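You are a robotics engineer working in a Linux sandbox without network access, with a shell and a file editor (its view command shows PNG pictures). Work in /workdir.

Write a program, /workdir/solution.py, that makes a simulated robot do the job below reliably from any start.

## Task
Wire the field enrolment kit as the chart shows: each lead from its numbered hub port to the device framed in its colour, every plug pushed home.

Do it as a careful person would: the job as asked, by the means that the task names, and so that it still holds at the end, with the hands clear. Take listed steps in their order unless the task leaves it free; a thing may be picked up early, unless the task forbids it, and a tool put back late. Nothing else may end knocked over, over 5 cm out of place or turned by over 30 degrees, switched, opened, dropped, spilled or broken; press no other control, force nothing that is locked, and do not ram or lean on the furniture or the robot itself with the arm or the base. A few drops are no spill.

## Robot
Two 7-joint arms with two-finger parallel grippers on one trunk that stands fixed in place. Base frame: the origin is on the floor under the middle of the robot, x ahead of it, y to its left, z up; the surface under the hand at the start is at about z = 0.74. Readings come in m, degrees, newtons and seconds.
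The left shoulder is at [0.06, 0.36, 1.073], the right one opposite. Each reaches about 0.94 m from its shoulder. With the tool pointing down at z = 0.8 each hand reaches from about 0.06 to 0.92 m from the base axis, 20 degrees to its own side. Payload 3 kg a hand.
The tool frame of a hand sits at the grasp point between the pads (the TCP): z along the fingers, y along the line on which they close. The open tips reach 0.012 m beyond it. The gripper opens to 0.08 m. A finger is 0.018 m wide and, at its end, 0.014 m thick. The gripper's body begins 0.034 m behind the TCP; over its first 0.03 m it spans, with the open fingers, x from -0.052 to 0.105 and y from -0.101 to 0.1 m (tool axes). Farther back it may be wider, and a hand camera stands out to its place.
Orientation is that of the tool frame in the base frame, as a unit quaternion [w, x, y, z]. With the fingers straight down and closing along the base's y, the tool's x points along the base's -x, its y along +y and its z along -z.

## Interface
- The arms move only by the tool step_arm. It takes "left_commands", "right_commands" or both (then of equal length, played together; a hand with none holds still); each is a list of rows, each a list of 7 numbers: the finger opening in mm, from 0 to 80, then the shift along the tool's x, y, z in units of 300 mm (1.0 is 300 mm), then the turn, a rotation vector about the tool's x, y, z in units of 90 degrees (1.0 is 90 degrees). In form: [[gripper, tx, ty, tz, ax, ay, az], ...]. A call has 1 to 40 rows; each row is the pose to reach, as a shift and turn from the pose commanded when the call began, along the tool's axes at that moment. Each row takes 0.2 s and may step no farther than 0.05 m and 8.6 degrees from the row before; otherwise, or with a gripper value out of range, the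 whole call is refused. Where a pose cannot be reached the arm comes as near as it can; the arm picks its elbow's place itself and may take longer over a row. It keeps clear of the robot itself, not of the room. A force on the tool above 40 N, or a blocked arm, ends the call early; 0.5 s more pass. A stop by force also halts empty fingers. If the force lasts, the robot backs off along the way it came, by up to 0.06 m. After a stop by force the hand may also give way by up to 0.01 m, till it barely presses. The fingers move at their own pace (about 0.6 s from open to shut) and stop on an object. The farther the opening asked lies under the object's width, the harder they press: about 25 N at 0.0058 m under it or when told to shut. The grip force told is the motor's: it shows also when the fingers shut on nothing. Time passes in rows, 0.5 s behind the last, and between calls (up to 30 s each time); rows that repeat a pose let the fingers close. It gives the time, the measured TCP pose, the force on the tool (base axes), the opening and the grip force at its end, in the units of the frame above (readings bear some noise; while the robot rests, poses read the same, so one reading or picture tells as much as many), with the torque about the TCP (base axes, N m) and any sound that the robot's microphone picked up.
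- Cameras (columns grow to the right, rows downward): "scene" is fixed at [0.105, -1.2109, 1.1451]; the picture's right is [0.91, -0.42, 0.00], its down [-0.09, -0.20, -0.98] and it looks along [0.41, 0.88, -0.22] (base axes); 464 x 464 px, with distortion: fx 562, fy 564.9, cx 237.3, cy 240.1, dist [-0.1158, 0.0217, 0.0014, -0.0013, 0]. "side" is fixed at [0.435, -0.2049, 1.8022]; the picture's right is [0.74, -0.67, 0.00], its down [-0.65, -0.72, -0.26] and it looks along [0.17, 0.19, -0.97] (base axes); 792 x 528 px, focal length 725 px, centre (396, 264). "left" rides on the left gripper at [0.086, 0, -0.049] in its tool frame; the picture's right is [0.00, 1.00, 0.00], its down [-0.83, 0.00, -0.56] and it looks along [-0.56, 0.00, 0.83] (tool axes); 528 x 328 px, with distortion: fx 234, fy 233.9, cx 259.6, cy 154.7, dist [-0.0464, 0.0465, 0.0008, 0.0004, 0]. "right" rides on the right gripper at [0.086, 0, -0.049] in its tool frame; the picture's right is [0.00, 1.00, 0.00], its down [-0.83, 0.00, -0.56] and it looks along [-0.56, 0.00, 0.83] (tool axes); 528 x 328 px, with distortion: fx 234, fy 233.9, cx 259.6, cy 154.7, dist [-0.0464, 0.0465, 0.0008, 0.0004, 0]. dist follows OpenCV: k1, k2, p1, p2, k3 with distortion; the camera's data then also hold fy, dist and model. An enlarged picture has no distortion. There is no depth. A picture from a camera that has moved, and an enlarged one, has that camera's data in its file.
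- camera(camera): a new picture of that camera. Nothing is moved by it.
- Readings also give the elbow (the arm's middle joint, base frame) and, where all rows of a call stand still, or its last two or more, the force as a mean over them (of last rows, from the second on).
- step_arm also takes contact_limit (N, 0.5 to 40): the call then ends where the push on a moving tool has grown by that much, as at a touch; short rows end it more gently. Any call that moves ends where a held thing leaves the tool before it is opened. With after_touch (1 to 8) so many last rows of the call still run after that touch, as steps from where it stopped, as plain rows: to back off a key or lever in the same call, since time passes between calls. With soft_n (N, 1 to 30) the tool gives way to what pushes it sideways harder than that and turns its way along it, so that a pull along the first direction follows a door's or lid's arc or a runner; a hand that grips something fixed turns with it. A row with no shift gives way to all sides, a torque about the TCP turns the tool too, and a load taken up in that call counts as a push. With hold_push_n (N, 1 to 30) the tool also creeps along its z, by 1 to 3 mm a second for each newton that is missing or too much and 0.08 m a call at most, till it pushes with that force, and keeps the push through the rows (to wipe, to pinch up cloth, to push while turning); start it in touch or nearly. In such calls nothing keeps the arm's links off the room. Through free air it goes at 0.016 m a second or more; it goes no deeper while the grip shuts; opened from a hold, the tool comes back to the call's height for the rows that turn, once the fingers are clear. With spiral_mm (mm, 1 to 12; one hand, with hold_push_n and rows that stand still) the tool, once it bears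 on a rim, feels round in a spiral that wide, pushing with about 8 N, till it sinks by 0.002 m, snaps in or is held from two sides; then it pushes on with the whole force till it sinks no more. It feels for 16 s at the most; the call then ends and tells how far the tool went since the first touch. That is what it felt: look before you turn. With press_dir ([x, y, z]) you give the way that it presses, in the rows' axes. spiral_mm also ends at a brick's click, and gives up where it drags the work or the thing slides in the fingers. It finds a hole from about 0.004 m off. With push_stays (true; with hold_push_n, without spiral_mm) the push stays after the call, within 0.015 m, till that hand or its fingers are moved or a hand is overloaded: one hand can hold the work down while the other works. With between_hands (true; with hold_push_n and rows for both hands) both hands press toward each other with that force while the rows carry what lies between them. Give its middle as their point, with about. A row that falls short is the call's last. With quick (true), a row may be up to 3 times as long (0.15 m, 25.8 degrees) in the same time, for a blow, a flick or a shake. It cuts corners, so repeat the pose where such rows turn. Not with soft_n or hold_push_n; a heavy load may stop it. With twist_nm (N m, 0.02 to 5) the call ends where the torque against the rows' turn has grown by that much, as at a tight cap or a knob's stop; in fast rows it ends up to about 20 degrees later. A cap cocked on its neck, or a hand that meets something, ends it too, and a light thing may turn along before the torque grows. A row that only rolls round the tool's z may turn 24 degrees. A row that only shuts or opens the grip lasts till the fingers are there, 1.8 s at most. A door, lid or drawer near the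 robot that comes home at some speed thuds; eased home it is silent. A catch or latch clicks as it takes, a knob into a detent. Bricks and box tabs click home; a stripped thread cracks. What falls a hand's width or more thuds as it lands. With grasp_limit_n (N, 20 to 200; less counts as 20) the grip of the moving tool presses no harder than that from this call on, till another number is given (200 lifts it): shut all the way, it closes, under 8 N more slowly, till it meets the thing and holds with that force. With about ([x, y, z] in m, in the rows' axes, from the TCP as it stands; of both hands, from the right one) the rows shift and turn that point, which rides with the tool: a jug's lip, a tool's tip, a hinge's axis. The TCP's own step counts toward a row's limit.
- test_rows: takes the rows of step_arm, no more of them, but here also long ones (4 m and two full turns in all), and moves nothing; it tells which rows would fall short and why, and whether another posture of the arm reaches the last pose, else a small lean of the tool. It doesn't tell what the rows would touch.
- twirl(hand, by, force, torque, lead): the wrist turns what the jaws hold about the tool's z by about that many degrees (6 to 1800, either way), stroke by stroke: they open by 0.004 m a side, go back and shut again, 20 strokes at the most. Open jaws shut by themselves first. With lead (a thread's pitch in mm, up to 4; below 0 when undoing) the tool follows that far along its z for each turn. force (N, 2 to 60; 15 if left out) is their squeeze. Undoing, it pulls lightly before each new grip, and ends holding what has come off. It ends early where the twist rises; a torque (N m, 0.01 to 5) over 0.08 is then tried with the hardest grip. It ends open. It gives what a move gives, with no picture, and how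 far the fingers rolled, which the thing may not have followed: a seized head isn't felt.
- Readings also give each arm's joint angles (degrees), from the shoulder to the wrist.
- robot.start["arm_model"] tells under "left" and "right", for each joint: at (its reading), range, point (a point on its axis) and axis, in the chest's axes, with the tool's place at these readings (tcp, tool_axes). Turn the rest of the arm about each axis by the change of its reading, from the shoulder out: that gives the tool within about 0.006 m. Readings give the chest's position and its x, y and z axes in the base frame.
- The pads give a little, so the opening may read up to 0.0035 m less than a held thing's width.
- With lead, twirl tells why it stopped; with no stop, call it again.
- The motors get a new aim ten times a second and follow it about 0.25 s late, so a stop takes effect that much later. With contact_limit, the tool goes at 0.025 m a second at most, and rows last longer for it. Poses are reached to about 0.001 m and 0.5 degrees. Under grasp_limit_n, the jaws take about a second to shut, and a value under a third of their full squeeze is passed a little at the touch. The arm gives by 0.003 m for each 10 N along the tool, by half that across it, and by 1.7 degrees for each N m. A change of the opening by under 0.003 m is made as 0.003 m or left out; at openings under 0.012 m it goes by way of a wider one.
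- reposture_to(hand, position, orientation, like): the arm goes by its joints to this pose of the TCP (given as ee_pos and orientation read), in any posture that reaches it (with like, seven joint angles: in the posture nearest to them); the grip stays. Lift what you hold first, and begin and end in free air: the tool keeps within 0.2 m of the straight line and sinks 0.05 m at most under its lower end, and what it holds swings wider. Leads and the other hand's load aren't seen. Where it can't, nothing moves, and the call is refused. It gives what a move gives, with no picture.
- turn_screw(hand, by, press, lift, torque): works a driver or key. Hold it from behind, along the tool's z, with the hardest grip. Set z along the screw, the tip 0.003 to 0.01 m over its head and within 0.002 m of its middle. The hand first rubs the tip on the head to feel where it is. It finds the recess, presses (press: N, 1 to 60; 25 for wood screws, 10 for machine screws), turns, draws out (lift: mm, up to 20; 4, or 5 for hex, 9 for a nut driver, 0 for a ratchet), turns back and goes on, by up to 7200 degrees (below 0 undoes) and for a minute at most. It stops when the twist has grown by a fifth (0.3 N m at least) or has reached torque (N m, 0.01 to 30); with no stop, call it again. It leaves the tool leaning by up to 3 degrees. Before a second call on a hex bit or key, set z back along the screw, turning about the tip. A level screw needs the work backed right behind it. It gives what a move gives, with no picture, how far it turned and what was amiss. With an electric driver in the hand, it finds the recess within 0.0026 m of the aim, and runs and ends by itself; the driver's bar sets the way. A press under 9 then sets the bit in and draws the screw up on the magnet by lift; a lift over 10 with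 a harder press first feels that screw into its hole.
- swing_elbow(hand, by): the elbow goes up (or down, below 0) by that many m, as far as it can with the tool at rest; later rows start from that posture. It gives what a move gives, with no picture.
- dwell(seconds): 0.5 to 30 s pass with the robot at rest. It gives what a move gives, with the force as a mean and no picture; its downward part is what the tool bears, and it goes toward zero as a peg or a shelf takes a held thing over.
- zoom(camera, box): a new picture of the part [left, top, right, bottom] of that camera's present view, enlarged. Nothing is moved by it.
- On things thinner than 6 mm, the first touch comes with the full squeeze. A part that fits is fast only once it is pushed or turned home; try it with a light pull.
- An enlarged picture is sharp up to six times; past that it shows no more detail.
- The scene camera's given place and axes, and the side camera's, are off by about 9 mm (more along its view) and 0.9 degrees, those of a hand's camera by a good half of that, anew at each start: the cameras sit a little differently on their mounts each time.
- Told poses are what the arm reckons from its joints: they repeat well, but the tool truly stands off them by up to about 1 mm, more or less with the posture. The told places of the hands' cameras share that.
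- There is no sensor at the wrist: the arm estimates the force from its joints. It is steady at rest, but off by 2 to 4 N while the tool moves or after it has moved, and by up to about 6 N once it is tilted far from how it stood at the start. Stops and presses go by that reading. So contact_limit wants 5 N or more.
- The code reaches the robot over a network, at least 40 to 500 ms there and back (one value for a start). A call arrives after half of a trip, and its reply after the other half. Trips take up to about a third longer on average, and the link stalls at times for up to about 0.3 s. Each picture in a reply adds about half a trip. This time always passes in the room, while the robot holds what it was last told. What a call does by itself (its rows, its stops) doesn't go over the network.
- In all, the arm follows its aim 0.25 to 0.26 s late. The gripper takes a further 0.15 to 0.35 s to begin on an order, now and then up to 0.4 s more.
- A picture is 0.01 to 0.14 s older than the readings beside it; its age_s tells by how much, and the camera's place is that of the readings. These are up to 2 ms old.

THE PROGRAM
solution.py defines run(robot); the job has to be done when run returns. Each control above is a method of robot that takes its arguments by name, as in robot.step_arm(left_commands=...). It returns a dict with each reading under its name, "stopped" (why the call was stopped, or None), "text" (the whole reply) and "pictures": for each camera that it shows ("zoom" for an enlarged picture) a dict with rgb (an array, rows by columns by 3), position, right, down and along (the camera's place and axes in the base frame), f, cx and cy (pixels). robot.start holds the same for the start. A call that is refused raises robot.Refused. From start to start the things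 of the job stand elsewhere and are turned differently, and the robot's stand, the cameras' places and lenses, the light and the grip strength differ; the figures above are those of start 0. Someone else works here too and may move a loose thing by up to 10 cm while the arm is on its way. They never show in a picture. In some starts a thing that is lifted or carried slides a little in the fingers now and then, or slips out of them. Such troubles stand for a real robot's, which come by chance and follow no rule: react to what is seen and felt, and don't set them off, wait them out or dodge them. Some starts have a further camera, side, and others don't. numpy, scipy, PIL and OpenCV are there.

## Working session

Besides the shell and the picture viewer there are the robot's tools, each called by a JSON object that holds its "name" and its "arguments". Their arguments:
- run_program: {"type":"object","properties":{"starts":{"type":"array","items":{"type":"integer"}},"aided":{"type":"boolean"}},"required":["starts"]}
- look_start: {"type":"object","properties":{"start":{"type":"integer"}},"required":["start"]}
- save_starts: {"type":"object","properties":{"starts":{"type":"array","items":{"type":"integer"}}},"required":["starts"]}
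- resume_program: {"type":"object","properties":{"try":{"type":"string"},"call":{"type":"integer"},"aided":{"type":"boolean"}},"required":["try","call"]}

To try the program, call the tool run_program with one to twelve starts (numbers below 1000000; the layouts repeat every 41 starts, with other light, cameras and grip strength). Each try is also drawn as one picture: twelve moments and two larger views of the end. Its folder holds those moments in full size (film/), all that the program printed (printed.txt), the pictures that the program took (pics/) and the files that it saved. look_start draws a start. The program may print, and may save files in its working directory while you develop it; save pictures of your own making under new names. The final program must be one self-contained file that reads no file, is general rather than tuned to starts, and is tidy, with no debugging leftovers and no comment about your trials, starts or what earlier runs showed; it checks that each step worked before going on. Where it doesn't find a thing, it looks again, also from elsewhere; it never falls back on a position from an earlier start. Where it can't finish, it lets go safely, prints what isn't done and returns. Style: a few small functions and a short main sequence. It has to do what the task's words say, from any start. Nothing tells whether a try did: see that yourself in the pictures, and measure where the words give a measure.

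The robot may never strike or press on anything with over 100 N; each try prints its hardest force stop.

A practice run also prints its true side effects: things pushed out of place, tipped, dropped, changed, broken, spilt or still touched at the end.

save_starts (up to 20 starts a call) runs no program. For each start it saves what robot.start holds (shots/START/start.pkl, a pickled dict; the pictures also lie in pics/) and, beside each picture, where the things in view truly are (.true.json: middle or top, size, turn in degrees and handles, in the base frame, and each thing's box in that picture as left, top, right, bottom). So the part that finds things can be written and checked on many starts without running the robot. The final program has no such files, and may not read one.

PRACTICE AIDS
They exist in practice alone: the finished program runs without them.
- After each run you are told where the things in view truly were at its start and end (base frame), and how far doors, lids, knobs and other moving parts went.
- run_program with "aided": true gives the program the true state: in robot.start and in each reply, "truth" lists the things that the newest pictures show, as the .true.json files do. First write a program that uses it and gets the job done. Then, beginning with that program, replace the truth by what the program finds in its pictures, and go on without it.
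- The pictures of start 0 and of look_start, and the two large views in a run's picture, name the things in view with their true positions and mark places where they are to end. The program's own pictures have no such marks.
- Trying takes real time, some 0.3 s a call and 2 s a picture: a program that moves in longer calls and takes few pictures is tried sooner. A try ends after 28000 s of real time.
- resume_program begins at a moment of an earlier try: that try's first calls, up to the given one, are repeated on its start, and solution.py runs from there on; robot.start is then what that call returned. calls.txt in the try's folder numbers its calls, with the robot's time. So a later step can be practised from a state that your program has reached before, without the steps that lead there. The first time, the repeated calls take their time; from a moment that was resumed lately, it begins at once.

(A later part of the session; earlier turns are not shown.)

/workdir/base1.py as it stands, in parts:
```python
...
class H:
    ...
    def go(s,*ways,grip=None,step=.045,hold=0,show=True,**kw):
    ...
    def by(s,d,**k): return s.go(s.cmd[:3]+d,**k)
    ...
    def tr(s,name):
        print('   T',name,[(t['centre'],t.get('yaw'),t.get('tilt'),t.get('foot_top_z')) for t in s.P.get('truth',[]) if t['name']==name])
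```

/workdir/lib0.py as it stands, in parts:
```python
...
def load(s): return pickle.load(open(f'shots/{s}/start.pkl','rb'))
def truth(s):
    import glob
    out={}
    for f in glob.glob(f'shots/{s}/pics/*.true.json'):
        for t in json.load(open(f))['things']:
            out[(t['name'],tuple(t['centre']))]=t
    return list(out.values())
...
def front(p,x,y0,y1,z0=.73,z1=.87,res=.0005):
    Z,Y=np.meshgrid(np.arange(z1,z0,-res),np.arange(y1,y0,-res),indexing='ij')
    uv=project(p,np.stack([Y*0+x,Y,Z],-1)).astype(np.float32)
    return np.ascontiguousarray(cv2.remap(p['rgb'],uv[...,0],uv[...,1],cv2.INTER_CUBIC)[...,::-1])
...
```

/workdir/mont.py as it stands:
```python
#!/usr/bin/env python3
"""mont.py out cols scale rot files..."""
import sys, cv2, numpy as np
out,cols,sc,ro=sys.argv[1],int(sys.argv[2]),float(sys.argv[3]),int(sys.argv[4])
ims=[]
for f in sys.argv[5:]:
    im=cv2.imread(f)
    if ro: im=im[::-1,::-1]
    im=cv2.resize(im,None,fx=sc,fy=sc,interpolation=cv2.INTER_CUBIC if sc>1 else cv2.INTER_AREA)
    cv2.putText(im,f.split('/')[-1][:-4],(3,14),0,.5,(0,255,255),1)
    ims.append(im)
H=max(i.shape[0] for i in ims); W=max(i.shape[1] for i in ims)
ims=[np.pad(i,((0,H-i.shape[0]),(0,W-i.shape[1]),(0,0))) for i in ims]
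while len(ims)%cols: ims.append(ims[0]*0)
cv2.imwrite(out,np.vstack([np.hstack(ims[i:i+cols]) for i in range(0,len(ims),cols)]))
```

```bash
cd /workdir; R=runs/008_start0; grep -v ">" $R/printed.txt | cut -c1-170 | head -34; ./mont.py v/m.png 3 .9 1 $R/{a0,a1,a2,c0,c1,c2,e0,e1,sr}.png
```

```text
left [0.6, 0.36, 0.8, 0.0, 30.0, 0.0] err [-0.7, 0.5, 0.6, -0.2, 0.0, -0.3] F [-0.5, 0.3, -1.5] open 0.0 t 2.4 1.4
left [0.6, 0.36, 0.75, 0.0, 30.0, 0.0] err [-0.3, 0.1, 5.2, -0.1, -0.1, -0.2] F [-3.3, 1.2, 0.7] open 0.0 t 6.4 2.6
left [0.6, 0.36, 0.79, 0.0, 24.0, -0.2215] err [0.2, -0.3, 0.8, -0.1, 0.0, 0.4] F [-1.8, 2.0, -1.4] open 0.0 t 7.3 0.9
left [0.6, 0.36, 0.75, 0.0, 24.0, -0.2215] err [0.1, -0.1, 4.9, -0.1, -0.1, 0.2] F [-0.7, 2.6, 1.1] open 0.0 t 10.7 2.3
left [0.6, 0.36, 0.85, 0.0, 20.0, 0.0237] err [-0.7, 0.2, 0.1, 0.4, 0.3, 0.0] F [-0.6, 2.4, -1.7] open 0.0 t 12.0 0.8
left [0.7643, 0.254, 0.7736, 0.0, 24.0, 0.0237] err [0.2, 1.0, 1.2, 0.4, 0.1, 0.0] F [0.2, 1.3, -1.1] open 0.0 t 14.2 1.6
left [0.7643, 0.254, 0.7526, 0.0, 24.0, 0.0237] err [1.0, 1.1, 13.4, 0.4, 0.1, 0.0] F [-1.8, 3.3, -2.2] open 0.0 t 15.9 1.7
left [0.7653, 0.2551, 0.7645, 0.3601, 24.1256, 0.0402] err [0.3, 0.2, 1.4, 0.0, 0.0, 0.0] F [-1.2, 3.7, 0.5] open 0.0 t 17.1 1.6
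left [0.6713, 0.2551, 0.7645, 0.3601, 24.1256, 0.0402] err [-0.4, -0.2, -0.3, 0.0, 0.0, 0.0] F [1.1, 2.2, 0.2] open 0.0 t 19.6 3.2
   T orange plug [([0.749, 0.254, 0.745], 2.0, 90, [0.74, 0.751]), ([0.742, -0.291, 0.748], 175.0, 90, [0.74, 0.756])]
left [0.6713, 0.2551, 0.8445, 0.3601, 24.1256, 0.0402] err [-0.7, 0.2, -0.3, 0.0, 0.0, 0.0] F [-0.6, 0.6, -3.5] open 0.0 t 20.8 0.9
   T orange plug [([0.749, 0.254, 0.745], 2.0, 90, [0.74, 0.751]), ([0.742, -0.291, 0.748], 175.0, 90, [0.74, 0.756])]
left [0.7438, 0.182, 0.7735, 0.0, 22.0, 0.0402] err [-0.8, -0.5, -0.3, -0.1, 0.1, 0.1] F [-1.7, 2.1, -0.4] open 0.0 t 22.7 1.4
left [0.7438, 0.182, 0.7525, 0.0, 22.0, 0.0402] err [-0.8, -0.3, 13.2, -0.1, 0.1, 0.2] F [-1.7, 2.0, 1.3] open 0.0 t 24.1 2.1
left [0.743, 0.1817, 0.7642, -0.0685, 22.1476, 0.247] err [0.1, -0.1, 1.5, 0.1, 0.0, -0.1] F [-1.5, 1.9, 3.4] open 0.0 t 25.3 1.3
left [0.673, 0.1817, 0.7642, -0.0685, 22.1476, 0.247] err [0.1, 0.3, -0.0, -0.0, 0.0, -0.1] F [-0.6, 0.9, -0.1] open 0.0 t 27.4 5.7
   T white plug [([0.725, 0.182, 0.745], 4.0, 90, [0.74, 0.751]), ([0.752, -0.362, 0.745], -179.0, 90, [0.74, 0.751])]
left [0.673, 0.1817, 0.8442, -0.0685, 22.1476, 0.247] err [0.3, 0.8, -0.1, 0.0, 0.0, 0.0] F [-0.6, 2.1, -1.5] open 0.0 t 28.6 1.6
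   T white plug [([0.725, 0.182, 0.745], 4.0, 90, [0.74, 0.751]), ([0.752, -0.362, 0.745], -179.0, 90, [0.74, 0.751])]
left [0.55, 0.35, 1.0, 0.0, 0.0, 0.247] err [0.7, 0.8, -1.1, -0.0, 0.3, -0.4] F [0.7, 0.5, -2.4] open 0.0 t 30.4 1.3
right [0.7424, -0.471, 0.7734, 0.0, 20.0, 0.0] err [-0.5, 0.2, -0.1, 0.2, -0.2, -0.0] F [0.2, -0.2, -1.5] open 0.0 t 33.4 1.8
right [0.7424, -0.471, 0.7524, 0.0, 20.0, 0.0] err [-0.8, 0.5, 13.1, 0.2, -0.2, -0.0] F [2.0, -1.4, 0.6] open 0.0 t 35.1 2.1
right [0.7416, -0.4705, 0.764, 0.2258, 19.8101, -0.0394] err [-0.1, 0.1, 1.5, -0.0, 0.1, -0.0] F [-1.6, -1.5, 5.6] open 0.0 t 36.2 2.1
right [0.6686, -0.4705, 0.764, 0.2258, 19.8101, -0.0394] err [0.3, -0.1, 0.0, -0.0, 0.1, -0.0] F [2.2, 0.4, -0.4] open 0.0 t 38.5 2.8
   T yellow plug [([0.64, 0.058, 0.745], 9.0, 90, [0.74, 0.751]), ([0.733, -0.473, 0.745], 174.0, 90, [0.74, 0.751])]
right [0.6686, -0.4705, 0.844, 0.2258, 19.8101, -0.0394] err [-0.2, 0.4, -0.1, 0.0, 0.0, 0.0] F [-0.6, 1.7, -0.1] open 0.0 t 39.7 0.7
   T yellow plug [([0.64, 0.058, 0.745], 9.0, 90, [0.74, 0.751]), ([0.733, -0.473, 0.745], 174.0, 90, [0.74, 0.751])]
right [0.7628, -0.363, 0.7724, 0.0, 10.0, -0.0394] err [0.6, 0.2, 0.4, -0.2, 0.4, 0.1] F [1.6, 0.8, 0.8] open 0.0 t 41.8 1.2
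right [0.7628, -0.363, 0.7514, 0.0, 10.0, -0.0394] err [0.7, 0.1, 13.2, -0.2, 0.3, 0.1] F [1.6, 0.1, -1.9] open 0.0 t 43.6 3.9
right [0.7635, -0.3629, 0.7631, -0.2282, 10.3266, 0.0206] err [0.1, 0.2, 1.3, 0.0, 0.1, 0.0] F [0.7, 0.1, 1.6] open 0.0 t 44.8 2.2
right [0.6765, -0.3629, 0.7631, -0.2282, 10.3266, 0.0206] err [-0.3, 0.2, 0.1, 0.0, 0.1, 0.0] F [1.3, -0.4, 0.2] open 0.0 t 47.2 7.7
   T white plug [([0.725, 0.182, 0.745], 4.0, 90, [0.74, 0.751]), ([0.742, -0.362, 0.745], 174.0, 90, [0.74, 0.751])]
right [0.6765, -0.3629, 0.8431, -0.2282, 10.3266, 0.0206] err [-0.3, 0.5, 0.4, 0.0, 0.1, 0.0] F [1.7, -0.8, -1.8] open 0.0 t 48.5 0.7
   T white plug [([0.725, 0.182, 0.745], 4.0, 90, [0.74, 0.751]), ([0.742, -0.362, 0.745], 174.0, 90, [0.74, 0.751])]
```

View /workdir/v/m.png

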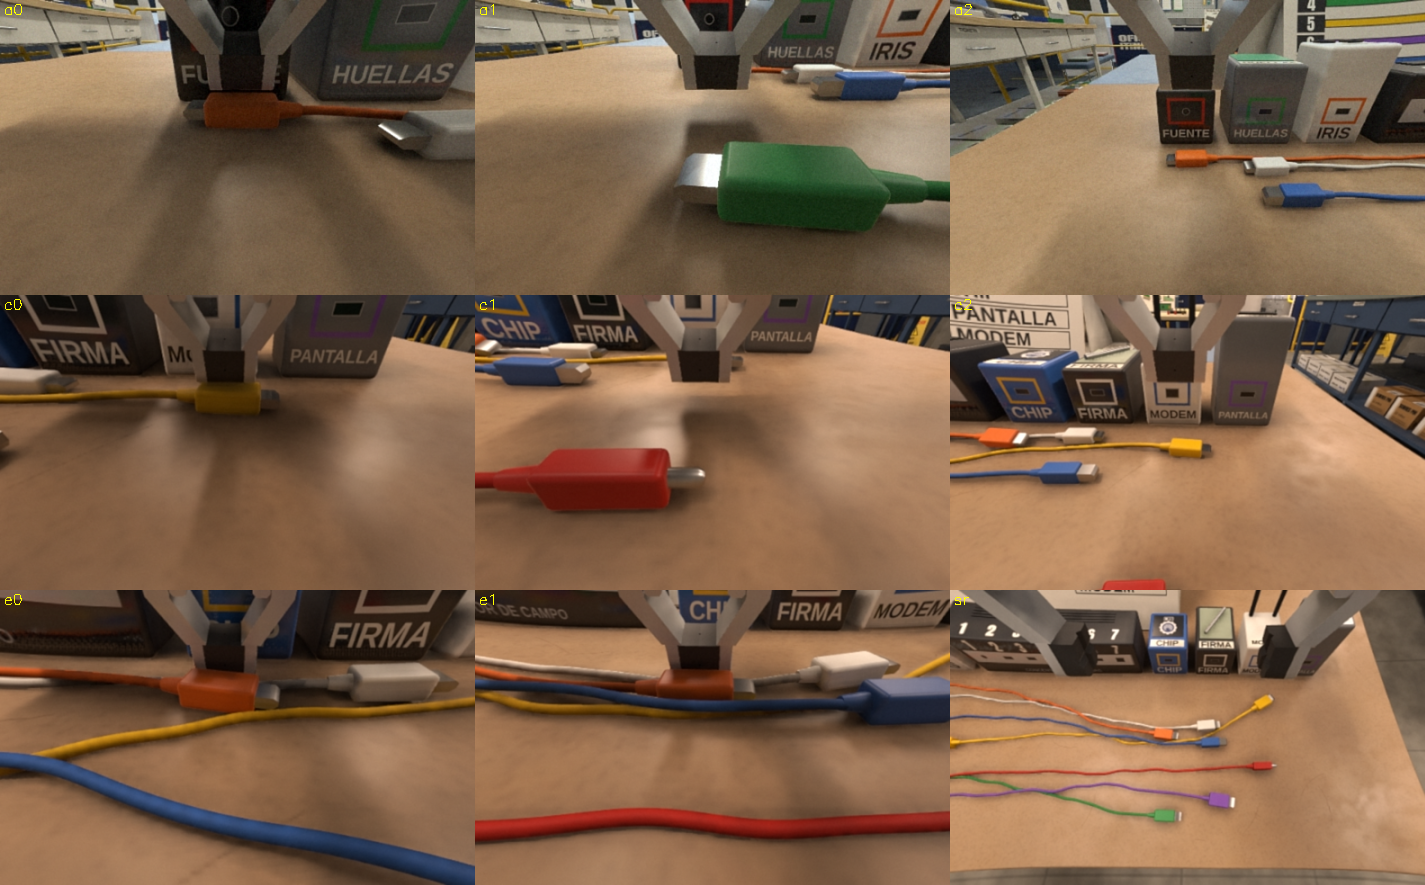

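```bash
cd /workdir && cat base1.py > solution.py; cat >> solution.py <<'E'
def hook(a,P,pitch,to,name,tag,dy=0,h=.0005):
    th=np.radians(pitch); low=np.array([.012*np.sin(th)-.009*np.cos(th),0,-.012*np.cos(th)-.009*np.sin(th)])
    p=np.array([P[0],P[1],.74+h])-low
    a.go([*(p+[0,0,.06]),0,pitch,0],p+[0,0,.014],grip=0,hold=1,show=False)
    a.go(p,step=.004,contact_limit=7)
    a.by([to-P[0],dy,0],step=.015,hold=1,show=False)
    a.cam(tag+'1'); a.tr(name)
    a.by([.004,0,.0],show=False)
    a.go(a.cmd[:3]+[0,0,.05],[.64,P[1],.90,0,-15],show=False)
    a.cam(tag+'2'); a.tr(name)
def run(robot):
    l,r=H(robot,'left'),H(robot,'right')
    hook(l,(.743,.142),25,.665,'white plug','a')
    hook(l,(.757,.254),25,.73,'orange plug','b',h=.0095)
    hook(l,(.7515,.205),25,.665,'orange plug','c')
    l.go([.55,.35,1.0,0,0])
    hook(r,(.747,-.41),22,.665,'yellow plug','d')
    hook(r,(.759,-.332),22,.665,'white plug','e')
    r.go([.70,-.46,.90,0,0],[.72,-.46,.78],grip=16)
    for y in (-.445,-.455,-.465,-.475):
        r.go([.725,y,.78]); r.go([.75,y,.78],step=.003,contact_limit=8); r.go([.725,y,.78],show=False)
E
cat > kit0.py <<'E'
from lib0 import *
# rough face x / hub y for every saved start from the hand cameras
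from cal0 import ports
K={}
for s in range(40):
    st=load(s); best=None
    T=truth(s); c=np.array([t['centre'] for t in T if 'plug' in t['name']])
    for cam in ('left','right','side','scene'):
        p=st['pictures'][cam]
        xs=np.arange(c[:,0].max()+.0,c[:,0].max()+.16,.002)
        for x in xs:
            im=front(p,x,c[:,1].mean()-.35,c[:,1].mean()+.35,.74,.82,.002).astype(np.float32).mean(2)
            t=np.zeros((21,150),np.float32); t[4:17,7:143]=1
            for k in range(7): t[9:12,15+19*k:21+19*k]=0
            r=cv2.matchTemplate(im[10:31],t,cv2.TM_CCOEFF_NORMED)[0]
            j=r.argmax()
            if cam in('left','right') and (best is None or r[j]>best[0]): best=(r[j],x,c[:,1].mean()+.35-(j+75)*.002,cam)
        if cam=='right': break
    K[s]=best
    bl=[t for t in T if t['name']=='blue lead'][0]
    d=sorted([(round((best[1]-t['centre'][0])*1000),round((t['centre'][1]-best[2])*1000),t['name'][:1]) for t in T if 'plug' in t['name']]+[(round((best[1]-q[0])*1000),round((q[1]-best[2])*1000),'b') for q in {tuple(q) for q in bl['corners']}])
    print(s,'%.2f %.3f %.3f'%best[:3],' '.join('%s%d@%d'%(c,a,b) for a,b,c in d if a<115),'max',d[-1][0])
pickle.dump(K,open('kit0.pkl','wb'))
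E
python3 kit0.py
```

```text
0 0.83 0.781 -0.099 o22@353 w29@-264 o39@-192 y43@-372 w46@281 b86@249 b87@-251 max 250
1 0.85 0.743 -0.054 b48@357 w78@-260 w82@274 b101@-140 o112@-289 max 279
2 0.80 0.679 0.002 o22@173 o23@-372 w35@256 w40@-289 b84@-252 b84@248 r99@378 max 265
3 0.78 0.732 0.052 b9@-224 b14@276 w50@366 w69@-179 o70@-346 o109@198 max 275
4 0.82 0.780 0.002 w6@-361 w22@184 b82@172 b96@-328 o110@-265 o111@280 max 279
5 0.83 0.792 0.106 o18@182 b22@-182 w62@-268 b65@314 o105@-350 w113@264 max 254
6 0.82 0.736 -0.009 y22@173 w41@-204 w49@338 y80@-370 b91@-242 b91@258 max 271
7 0.82 0.682 0.093 b23@-343 y32@336 b35@157 w47@-188 w83@355 o92@291 max 276
8 0.77 0.631 -0.092 b40@-378 w52@229 b71@120 w88@-313 max 272
9 0.76 0.634 0.005 o34@340 o42@-204 w68@182 w70@-362 b70@364 b98@-135 max 287
10 0.84 0.678 0.051 w10@237 w19@-308 o44@351 b91@172 b104@-327 max 265
11 0.75 0.584 0.500 o16@-375 o22@170 y31@-197 w63@242 b98@-346 b101@151 y113@341 max 287
12 0.84 0.786 -0.006 w70@189 w85@-355 b86@255 b91@-244 o96@358 max 288
13 0.82 0.688 0.040 w28@-289 w29@256 o45@-174 b77@248 b94@-245 y112@-360 max 299
14 0.86 0.739 -0.045 y22@162 b43@-152 w47@265 w57@-279 y108@-360 o112@-270 max 272
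15 0.68 0.635 0.048 w18@237 b29@-381 r32@168 w56@-307 b94@106 o94@311 r108@-369 max 252
16 0.82 0.738 -0.053 b24@-153 b25@347 w38@-351 w61@193 o105@-309 max 273
17 0.84 0.783 -0.053 y22@172 w42@286 w48@-259 o73@-367 b88@252 b108@-244 o112@175 max 287
18 0.77 0.680 0.046 w28@-180 o49@352 b83@-228 b85@266 w96@360 o111@-189 max 288
19 0.78 0.584 0.093 w14@-261 o36@-154 w49@283 b55@-346 o81@389 b93@152 max 262
20 0.80 0.587 -0.102 w44@-363 w64@182 b85@-333 b85@167 o100@282 max 294
21 0.79 0.635 -0.001 o14@354 w52@-190 b88@-247 w88@354 b91@251 o97@-181 y109@-349 max 295
22 0.81 0.743 -0.002 r24@164 b36@-162 w41@-274 w65@268 b108@331 max 238
23 0.78 0.640 -0.106 w24@240 b39@-144 w85@-301 o93@381 max 301
24 0.80 0.787 -0.050 w30@-244 w55@301 b92@-250 b92@250 r102@-352 max 281
25 0.72 0.683 -0.051 w22@-273 w27@272 o68@183 o85@-361 b88@-249 b88@251 max 297
26 0.81 0.683 -0.095 r28@-168 b32@131 o35@351 w44@263 w72@-278 r110@350 max 293
27 0.78 0.740 0.055 y24@-216 w35@-317 o47@342 w76@218 b111@156 y114@318 max 253
28 0.82 0.733 -0.158 w8@195 b10@344 b27@-156 y73@382 w77@-345 o107@-239 max 272
29 0.76 0.730 -0.054 y10@168 w11@-263 b22@-163 b24@333 y51@-374 w59@276 o106@281 o109@-264 max 262
30 0.83 0.781 -0.004 b11@-354 o24@200 w54@-251 o77@-340 w96@289 b100@136 r107@374 max 256
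31 0.80 0.634 -0.001 b21@150 w24@-253 w46@291 o56@-184 max 291
32 0.73 0.641 0.102 w18@195 b35@338 w41@-349 b45@-162 o101@-237 y103@-396 max 269
33 0.85 0.730 -0.005 w24@-180 r37@198 o62@-370 w70@364 b85@-246 b85@254 o111@173 max 279
34 0.81 0.636 -0.049 b45@-176 b48@324 w66@216 r86@372 w93@-328 r109@-173 max 263
35 0.77 0.645 -0.047 r24@-198 o31@243 b45@175 w93@-208 w96@322 b109@-316 max 297
36 0.78 0.633 0.041 w36@-214 w38@330 b88@-242 b88@258 max 288
37 0.64 0.536 -0.061 o24@-167 w74@219 w85@-325 o108@371 b110@-164 max 270
38 0.65 0.535 -0.049 o20@-231 b59@366 w63@-377 w64@168 b102@-132 o110@298 max 256
39 0.78 0.686 0.050 w22@-242 w34@301 y67@-162 b91@-250 b91@250 y109@360 max 301
```

{"name": "run_program", "arguments": {"starts": [0], "aided": true}}

```text
start 0: the program ran to its end; ended at 63 s after 49 calls; force stops 0; side effects: none; picture: runs/009_start0/film.png
truly, at the start (base frame, m): red lead middle [0.596, -0.178, 0.743]; red plug middle [0.572, 0.092, 0.746], turned 15.0 degrees; red plug middle [0.607, -0.451, 0.746], turned -178.0 degrees; green lead middle [0.574, -0.031, 0.743]; green plug middle [0.613, 0.239, 0.745], turned -6.0 degrees; green plug middle [0.531, -0.299, 0.745], turned 178.0 degrees; orange lead middle [0.753, -0.018, 0.743]; orange plug middle [0.759, 0.254, 0.745], turned -2.0 degrees; orange plug middle [0.742, -0.291, 0.748], turned 175.0 degrees; yellow lead middle [0.693, -0.207, 0.743]; yellow plug middle [0.64, 0.058, 0.745], turned 9.0 degrees; yellow plug middle [0.738, -0.471, 0.745], turned 175.0 degrees; white lead middle [0.743, -0.09, 0.743]; white plug middle [0.735, 0.182, 0.745], turned 2.0 degrees; white plug middle [0.752, -0.363, 0.745], turned -179.0 degrees; blue lead middle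 [0.694, -0.1, 0.744]
truly, at the end (base frame, m): red lead middle [0.596, -0.178, 0.743]; red plug middle [0.572, 0.092, 0.746], turned 15.0 degrees; red plug middle [0.607, -0.451, 0.746], turned -178.0 degrees; green lead middle [0.574, -0.031, 0.743]; green plug middle [0.613, 0.239, 0.745], turned -6.0 degrees; green plug middle [0.531, -0.299, 0.745], turned 178.0 degrees; orange lead middle [0.724, -0.019, 0.744]; orange plug middle [0.693, 0.251, 0.745], turned 3.0 degrees; orange plug middle [0.74, -0.291, 0.748], turned 178.0 degrees; yellow lead middle [0.67, -0.207, 0.743]; yellow plug middle [0.64, 0.061, 0.745], turned 6.0 degrees; yellow plug middle [0.644, -0.472, 0.745], turned 166.0 degrees; white lead middle [0.714, -0.087, 0.743]; white plug middle [0.656, 0.18, 0.745], turned 11.0 degrees; white plug middle [0.752, -0.355, 0.745], turned 180.0 degrees; blue lead middle [0.683, -0.1, 0.744]
0, 25.0, 0.0] err [1.0, 0.2, 2.4, -0.0, -0.0, -0.2] F [-1.6, 1.4, 0.0] open 0.0 t 21.0 2.8
   > stopped in row 4 (left hand): the force on the tool changed by as much as was asked; the commanded pose now li
   T orange plug [([0.693, 0.251, 0.745], 3.0, 90, [0.74, 0.751]), ([0.74, -0.291, 0.748], 178.0, 90, [0.74, 0.756])]
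   T orange plug [([0.693, 0.251, 0.745], 3.0, 90, [0.74, 0.751]), ([0.74, -0.291, 0.748], 178.0, 90, [0.74, 0.756])]
left [0.55, 0.35, 1.0, 0.0, 0.0, -0.2239] err [-1.0, -0.5, -0.4, -0.2, 0.1, -0.1] F [0.0, -0.6, -1.0] open 0.0 t 27.4 0.9
right [0.7508, -0.41, 0.755, 0.0, 22.0, 0.0] err [-0.5, 0.5, -0.1, -0.0, -0.1, 0.0] F [1.2, 0.1, -2.3] open 0.0 t 31.7 1.9
   T yellow plug [([0.64, 0.061, 0.745], 6.0, 90, [0.74, 0.751]), ([0.644, -0.472, 0.745], 167.0, 90, [0.74, 0.751])]
   T yellow plug [([0.64, 0.061, 0.745], 6.0, 90, [0.74, 0.751]), ([0.644, -0.472, 0.745], 166.0, 90, [0.74, 0.751])]
right [0.7628, -0.332, 0.755, 0.0, 22.0, 0.0] err [0.5, 0.7, 10.6, -0.0, 0.0, 0.0] F [0.5, 1.4, -0.1] open 0.0 t 40.0 2.0
   > stopped in row 4 (right hand): the force on the tool changed by as much as was asked; the commanded pose now l
   T white plug [([0.656, 0.18, 0.745], 11.0, 90, [0.74, 0.751]), ([0.752, -0.355, 0.745], 180.0, 90, [0.74, 0.751])]
   T white plug [([0.656, 0.18, 0.745], 11.0, 90, [0.74, 0.751]), ([0.752, -0.355, 0.745], 180.0, 90, [0.74, 0.751])]
right [0.72, -0.46, 0.78, 0.0, 0.0, 0.0] err [-0.2, 0.3, -0.4, 0.1, -0.2, 0.1] F [1.0, -1.6, 0.7] open 0.016 t 47.1 1.3
right [0.725, -0.445, 0.78, 0.0, 0.0, 0.0] err [-0.6, -0.2, -0.1, 0.1, -0.2, 0.1] F [0.4, -0.2, -1.7] open 0.016 t 48.0 0.8
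right [0.75, -0.445, 0.78, 0.0, 0.0, 0.0] err [-0.5, 0.2, -0.3, 0.1, -0.2, 0.1] F [-1.7, -0.3, -0.4] open 0.016 t 50.4 1.5
right [0.725, -0.455, 0.78, 0.0, 0.0, 0.0] err [-0.4, 0.1, -0.3, 0.1, -0.2, 0.1] F [-0.9, 0.2, -0.2] open 0.016 t 51.9 0.5
right [0.75, -0.455, 0.78, 0.0, 0.0, 0.0] err [-0.8, 0.3, -0.9, 0.1, -0.2, 0.1] F [-0.8, -1.0, 0.4] open 0.016 t 54.3 1.5
right [0.725, -0.465, 0.78, 0.0, 0.0, 0.0] err [-0.5, 0.3, -0.1, 0.1, -0.2, 0.1] F [-0.6, -1.1, -2.6] open 0.016 t 55.8 0.5
right [0.75, -0.465, 0.78, 0.0, 0.0, 0.0] err [-0.2, -0.4, -0.5, 0.1, -0.2, 0.1] F [-2.0, -1.4, -1.8] open 0.016 t 58.1 1.4
right [0.725, -0.475, 0.78, 0.0, 0.0, 0.0] err [-0.6, 0.7, 0.0, 0.1, -0.1, 0.1] F [1.0, 1.4, -0.9] open 0.016 t 59.6 0.5
right [0.75, -0.475, 0.78, 0.0, 0.0, 0.0] err [-0.4, 0.0, -0.4, 0.1, -0.2, 0.1] F [1.4, -0.1, 0.0] open 0.016 t 62.0 1.5
```

```bash
cd /workdir; ls; cat lib0.py; cat base1.py; cat cal0.py; cat kit0.py; cat mont.py
```

```text
base0.py
base1.py
cal0.pkl
cal0.py
kit0.pkl
kit0.py
lib0.py
mont.py
pics
runs
shots
solution.py
start0
v
import pickle, json, numpy as np, cv2
def load(s): return pickle.load(open(f'shots/{s}/start.pkl','rb'))
def truth(s):
    import glob
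    out={}
    for f in glob.glob(f'shots/{s}/pics/*.true.json'):
        for t in json.load(open(f))['things']:
            out[(t['name'],tuple(t['centre']))]=t
    return list(out.values())
def project(p,P):
    P=np.asarray(P,float)-p['position']
    z=P@p['along']; x=P@p['right']/z; y=P@p['down']/z
    if 'dist' in p:
        k1,k2,p1,p2,k3=p['dist']; r2=x*x+y*y; g=1+k1*r2+k2*r2*r2+k3*r2**3
        x,y=x*g+2*p1*x*y+p2*(r2+2*x*x), y*g+p1*(r2+2*y*y)+2*p2*x*y
    return np.stack([p['cx']+p['f']*x,p['cy']+p.get('fy',p['f'])*y],-1)
def top(p,z,x0=.4,x1=1.1,y0=-.7,y1=.5,res=.002):
    X,Y=np.meshgrid(np.arange(x1,x0,-res),np.arange(y1,y0,-res),indexing='ij')
    uv=project(p,np.stack([X,Y,X*0+z],-1)).astype(np.float32)
    return cv2.remap(p['rgb'],uv[...,0],uv[...,1],cv2.INTER_LINEAR)[...,::-1]
def lp(f): return pickle.load(open(f,'rb'))[0]
def front(p,x,y0,y1,z0=.73,z1=.87,res=.0005):
    Z,Y=np.meshgrid(np.arange(z1,z0,-res),np.arange(y1,y0,-res),indexing='ij')
    uv=project(p,np.stack([Y*0+x,Y,Z],-1)).astype(np.float32)
    return np.ascontiguousarray(cv2.remap(p['rgb'],uv[...,0],uv[...,1],cv2.INTER_CUBIC)[...,::-1])
def grid(im,y1,z1,res,step=.01):
    H,W=im.shape[:2]
    for k in range(0,1000):
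        u=int(round(k*step/res))
        if u<W:
            cv2.line(im,(u,0),(u,8 if k%2 else 14),(0,255,255),1)
            if k%4==0: cv2.putText(im,'%.0f'%((y1-k*step)*1000),(u+2,22),0,.35,(0,255,255),1)
        if u<H:
            cv2.line(im,(0,u),(10,u),(0,255,255),1); cv2.putText(im,'%.0f'%((z1-k*step)*1000),(12,u+3),0,.35,(0,255,255),1)
    return im
import numpy as np, cv2, pickle, time
from scipy.spatial.transform import Rotation as Rot
DOWN=np.diag([-1.,1,-1])
def rot(ax,deg): return Rot.from_euler(ax,deg,degrees=True).as_matrix()
def quat(q): return Rot.from_quat([q[1],q[2],q[3],q[0]]).as_matrix()
def ori(yaw,pitch,roll=0): return rot('z',yaw)@rot('x',roll)@rot('y',-pitch)@DOWN
def angles(R):
    a=Rot.from_matrix(R@DOWN).as_euler('ZXY',degrees=True); return [a[0],-a[2],a[1]]
def say(L):
    skip=('t:','left_','right_','chest','left joints','right joints')
    for l in L['text'].split('\n'):
        if not l.startswith(skip): print('   >',l[:110])
class H:
    def __init__(s,robot,name):
        s.r=robot; s.h=name; s.L=robot.start; s.grip=s.L[name+'_opening']*1000; s.sync()
    def meas(s): return np.array([*s.L[s.h+'_ee_pos'],*angles(quat(s.L[s.h+'_orientation']))])
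    def sync(s): s.cmd=s.meas()
    def go(s,*ways,grip=None,step=.045,hold=0,show=True,**kw):
        if grip is not None: s.grip=grip
        p0,R0=s.cmd[:3],ori(*s.cmd[3:]); a=s.cmd; path=[]
        for w in ways:
            b=a.copy(); b[:len(w)]=w
            n=int(max(1,np.ceil(np.linalg.norm(b[:3]-a[:3])/step),np.ceil(np.linalg.norm(b[3:]-a[3:])/8)))
            path+=[a+(b-a)*k/n for k in range(1,n+1)]; a=b
        path+=[a]*hold
        rows=[[float(v) for v in [s.grip,*(R0.T@(q[:3]-p0)/.3),*(Rot.from_matrix(R0.T@ori(*q[3:])).as_rotvec(degrees=True)/90)]] for q in path]
        t=time.time(); L=s.L=s.r.step_arm(**{s.h+'_commands':rows},**kw); s.cmd=a
        if L['stopped']: s.sync()
        if show:
            print(s.h,np.round(a,4).tolist(),'err',np.round((s.meas()-a)*[1e3,1e3,1e3,1,1,1],1).tolist(),'F',L[s.h+'_ft_force'],'open',L[s.h+'_opening'],'t',L['t'],round(time.time()-t,1)); say(L)
        return L
    def by(s,d,**k): return s.go(s.cmd[:3]+d,**k)
    def keep(s,p,name):
        pickle.dump((p,{k:v for k,v in s.L.items() if k!='pictures'}),open(name+'.pkl','wb'))
        cv2.imwrite(name+'.png',p['rgb'][...,::-1]); return p
    def cam(s,name,c=None):
        c=c or s.h; s.P=s.r.camera(camera=c); return s.keep(s.P['pictures'][c],name)
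    def zoom(s,box,name,c=None):
        s.P=s.r.zoom(camera=c or s.h,box=[int(b) for b in box]); return s.keep(s.P['pictures']['zoom'],name)
    def tr(s,name):
        print('   T',name,[(t['centre'],t.get('yaw'),t.get('tilt'),t.get('foot_top_z')) for t in s.P.get('truth',[]) if t['name']==name])
from lib0 import *
from scipy.spatial.transform import Rotation as Rot
from scipy.optimize import least_squares
from scipy import ndimage as ni
def quat(q): return Rot.from_quat([q[1],q[2],q[3],q[0]]).as_matrix()
def ports(p,x,y):
    res=.0004
    im=front(p,x,y-.16,y+.16,.755,.805,res).astype(np.float32).mean(2)
    bg=cv2.morphologyEx(im,cv2.MORPH_CLOSE,np.ones((1,61),np.uint8))
    bg2=cv2.morphologyEx(im,cv2.MORPH_CLOSE,np.ones((33,1),np.uint8))
    bg=np.minimum(bg,bg2)
    d=(bg-im)/(bg+5)
    lab,n=ni.label(d>.33); out=[]
    for i,sl in enumerate(ni.find_objects(lab)):
        m=lab==i+1; h=(sl[0].stop-sl[0].start)*res; w=(sl[1].stop-sl[1].start)*res
        if .004<h<.013 and .005<w<.019 and m.sum()*res*res>.68*h*w and bg[m].mean()>.5*np.percentile(im,90):
            W=np.clip((d-.15)/.3,0,1)*ni.binary_dilation(m,iterations=3)
            v,u=ni.center_of_mass(W)
            out.append((y+.16-u*res,.805-v*res,w,h))
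    return sorted(out,reverse=True)
def fix(p,c):
    """camera with correction c (shift, rotvec) in the camera's own axes"""
    A=np.stack([p['right'],p['down'],p['along']],1)
    B=A@Rot.from_rotvec(c[3:6]).as_matrix()
    q=dict(p); q['position']=p['position']+A@c[:3]; q['right'],q['down'],q['along']=B.T
    return q
np.set_printoptions(suppress=True,linewidth=160)
if __name__=='__main__':
  C={}
  for h in ('right','left'):
    obs=[]
    for i in range(11):
        p=lp(f'runs/004_start0/{h}_cal{i}.pkl')
        o=ports(p,.785,-.1)
        o=[b for b in o if abs(b[1]-.78)<.012]
        ks=[int(round((.014-b[0])/.038)) for b in o]
        #print(h,i,ks,np.round(np.array(o)[:,:]*1000,1).tolist())
        P=np.array([[.785,b[0],b[1]] for b in o]); obs.append((p,np.array(ks),project(p,P)))
    print(np.round(np.array(o)*1000,1))
    def res(v,obs):
        return np.concatenate([(project(fix(p,v),np.stack([v[6]+v[10]*(3-k)*v[9],v[7]+(3-k)*v[9],v[8]+0*k],1))-uv).ravel() for p,k,uv in obs]+[[(v[9]-.038)*1e5]])
    def solve(obs): return least_squares(res,[0,0,0,0,0,0,.785,-.08,.78,.038,0],args=(obs,),loss='soft_l1',f_scale=.5,x_scale=.001)
    s=solve(obs); print(h,np.round(s.x*1000,2),'rms',s.fun.std()); C[h]=s.x
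    for sub in ([0,1,2,3,4],[0,1,2,3,4,9],[1,2,3,4,5,6],[3,4,5,6,7,8,9,10]):
        print(sub,np.round(solve([obs[i] for i in sub]).x*1000,2))
  pickle.dump(C,open('cal0.pkl','wb'))
from lib0 import *
# rough face x / hub y for every saved start from the hand cameras
from cal0 import ports
K={}
for s in range(40):
    st=load(s); best=None
    T=truth(s); c=np.array([t['centre'] for t in T if 'plug' in t['name']])
    for cam in ('left','right','side','scene'):
        p=st['pictures'][cam]
        xs=np.arange(c[:,0].max()+.0,c[:,0].max()+.16,.002)
        for x in xs:
            im=front(p,x,c[:,1].mean()-.35,c[:,1].mean()+.35,.74,.82,.002).astype(np.float32).mean(2)
            t=np.zeros((21,150),np.float32); t[4:17,7:143]=1
            for k in range(7): t[9:12,15+19*k:21+19*k]=0
            r=cv2.matchTemplate(im[10:31],t,cv2.TM_CCOEFF_NORMED)[0]
            j=r.argmax()
            if cam in('left','right') and (best is None or r[j]>best[0]): best=(r[j],x,c[:,1].mean()+.35-(j+75)*.002,cam)
        if cam=='right': break
    K[s]=best
    bl=[t for t in T if t['name']=='blue lead'][0]
    d=sorted([(round((best[1]-t['centre'][0])*1000),round((t['centre'][1]-best[2])*1000),t['name'][:1]) for t in T if 'plug' in t['name']]+[(round((best[1]-q[0])*1000),round((q[1]-best[2])*1000),'b') for q in {tuple(q) for q in bl['corners']}])
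    print(s,'%.2f %.3f %.3f'%best[:3],' '.join('%s%d@%d'%(c,a,b) for a,b,c in d if a<115),'max',d[-1][0])
pickle.dump(K,open('kit0.pkl','wb'))
#!/usr/bin/env python3
"""mont.py out cols scale rot files..."""
import sys, cv2, numpy as np
out,cols,sc,ro=sys.argv[1],int(sys.argv[2]),float(sys.argv[3]),int(sys.argv[4])
ims=[]
for f in sys.argv[5:]:
    im=cv2.imread(f)
    if ro: im=im[::-1,::-1]
    im=cv2.resize(im,None,fx=sc,fy=sc,interpolation=cv2.INTER_CUBIC if sc>1 else cv2.INTER_AREA)
    cv2.putText(im,f.split('/')[-1][:-4],(3,14),0,.5,(0,255,255),1)
    ims.append(im)
H=max(i.shape[0] for i in ims); W=max(i.shape[1] for i in ims)
ims=[np.pad(i,((0,H-i.shape[0]),(0,W-i.shape[1]),(0,0))) for i in ims]
while len(ims)%cols: ims.append(ims[0]*0)
cv2.imwrite(out,np.vstack([np.hstack(ims[i:i+cols]) for i in range(0,len(ims),cols)]))
```

```bash
cd /workdir; cat solution.py; ls runs; ls runs/009_start0 runs/009_start0/pics | head -80
```

```text
import numpy as np, cv2, pickle, time
from scipy.spatial.transform import Rotation as Rot
DOWN=np.diag([-1.,1,-1])
def rot(ax,deg): return Rot.from_euler(ax,deg,degrees=True).as_matrix()
def quat(q): return Rot.from_quat([q[1],q[2],q[3],q[0]]).as_matrix()
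def ori(yaw,pitch,roll=0): return rot('z',yaw)@rot('x',roll)@rot('y',-pitch)@DOWN
def angles(R):
    a=Rot.from_matrix(R@DOWN).as_euler('ZXY',degrees=True); return [a[0],-a[2],a[1]]
def say(L):
    skip=('t:','left_','right_','chest','left joints','right joints')
    for l in L['text'].split('\n'):
        if not l.startswith(skip): print('   >',l[:110])
class H:
    def __init__(s,robot,name):
        s.r=robot; s.h=name; s.L=robot.start; s.grip=s.L[name+'_opening']*1000; s.sync()
    def meas(s): return np.array([*s.L[s.h+'_ee_pos'],*angles(quat(s.L[s.h+'_orientation']))])
    def sync(s): s.cmd=s.meas()
    def go(s,*ways,grip=None,step=.045,hold=0,show=True,**kw):
        if grip is not None: s.grip=grip
        p0,R0=s.cmd[:3],ori(*s.cmd[3:]); a=s.cmd; path=[]
        for w in ways:
            b=a.copy(); b[:len(w)]=w
            n=int(max(1,np.ceil(np.linalg.norm(b[:3]-a[:3])/step),np.ceil(np.linalg.norm(b[3:]-a[3:])/8)))
            path+=[a+(b-a)*k/n for k in range(1,n+1)]; a=b
        path+=[a]*hold
        rows=[[float(v) for v in [s.grip,*(R0.T@(q[:3]-p0)/.3),*(Rot.from_matrix(R0.T@ori(*q[3:])).as_rotvec(degrees=True)/90)]] for q in path]
        t=time.time(); L=s.L=s.r.step_arm(**{s.h+'_commands':rows},**kw); s.cmd=a
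        if L['stopped']: s.sync()
        if show:
            print(s.h,np.round(a,4).tolist(),'err',np.round((s.meas()-a)*[1e3,1e3,1e3,1,1,1],1).tolist(),'F',L[s.h+'_ft_force'],'open',L[s.h+'_opening'],'t',L['t'],round(time.time()-t,1)); say(L)
        return L
    def by(s,d,**k): return s.go(s.cmd[:3]+d,**k)
    def keep(s,p,name):
        pickle.dump((p,{k:v for k,v in s.L.items() if k!='pictures'}),open(name+'.pkl','wb'))
        cv2.imwrite(name+'.png',p['rgb'][...,::-1]); return p
    def cam(s,name,c=None):
        c=c or s.h; s.P=s.r.camera(camera=c); return s.keep(s.P['pictures'][c],name)
    def zoom(s,box,name,c=None):
        s.P=s.r.zoom(camera=c or s.h,box=[int(b) for b in box]); return s.keep(s.P['pictures']['zoom'],name)
    def tr(s,name):
        print('   T',name,[(t['centre'],t.get('yaw'),t.get('tilt'),t.get('foot_top_z')) for t in s.P.get('truth',[]) if t['name']==name])
def hook(a,P,pitch,to,name,tag,dy=0,h=.0005):
    th=np.radians(pitch); low=np.array([.012*np.sin(th)-.009*np.cos(th),0,-.012*np.cos(th)-.009*np.sin(th)])
    p=np.array([P[0],P[1],.74+h])-low
    a.go([*(p+[0,0,.06]),0,pitch,0],p+[0,0,.014],grip=0,hold=1,show=False)
    a.go(p,step=.004,contact_limit=7)
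    a.by([to-P[0],dy,0],step=.015,hold=1,show=False)
    a.cam(tag+'1'); a.tr(name)
    a.by([.004,0,.0],show=False)
    a.go(a.cmd[:3]+[0,0,.05],[.64,P[1],.90,0,-15],show=False)
    a.cam(tag+'2'); a.tr(name)
def run(robot):
    l,r=H(robot,'left'),H(robot,'right')
    hook(l,(.743,.142),25,.665,'white plug','a')
    hook(l,(.757,.254),25,.73,'orange plug','b',h=.0095)
    hook(l,(.7515,.205),25,.665,'orange plug','c')
    l.go([.55,.35,1.0,0,0])
    hook(r,(.747,-.41),22,.665,'yellow plug','d')
    hook(r,(.759,-.332),22,.665,'white plug','e')
    r.go([.70,-.46,.90,0,0],[.72,-.46,.78],grip=16)
    for y in (-.445,-.455,-.465,-.475):
        r.go([.725,y,.78]); r.go([.75,y,.78],step=.003,contact_limit=8); r.go([.725,y,.78],show=False)
003_start0
004_start0
005_start0
006_start0
007_start0
008_start0
009_start0
runs/009_start0:
a1.pkl
a1.png
a2.pkl
a2.png
b1.pkl
b1.png
b2.pkl
b2.png
c1.pkl
c1.png
c2.pkl
c2.png
calls.txt
d1.pkl
d1.png
d2.pkl
d2.png
e1.pkl
e1.png
e2.pkl
e2.png
film
film.png
pics
printed.txt
solution.py

runs/009_start0/pics:
000_left.json
000_left.png
000_right.json
000_right.png
000_scene.json
000_scene.png
000_side.json
000_side.png
005_left.json
005_left.png
008_left.json
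008_left.png
013_left.json
013_left.png
017_left.json
017_left.png
022_left.json
022_left.png
025_left.json
025_left.png
031_right.json
031_right.png
035_right.json
035_right.png
040_right.json
040_right.png
043_right.json
043_right.png
```

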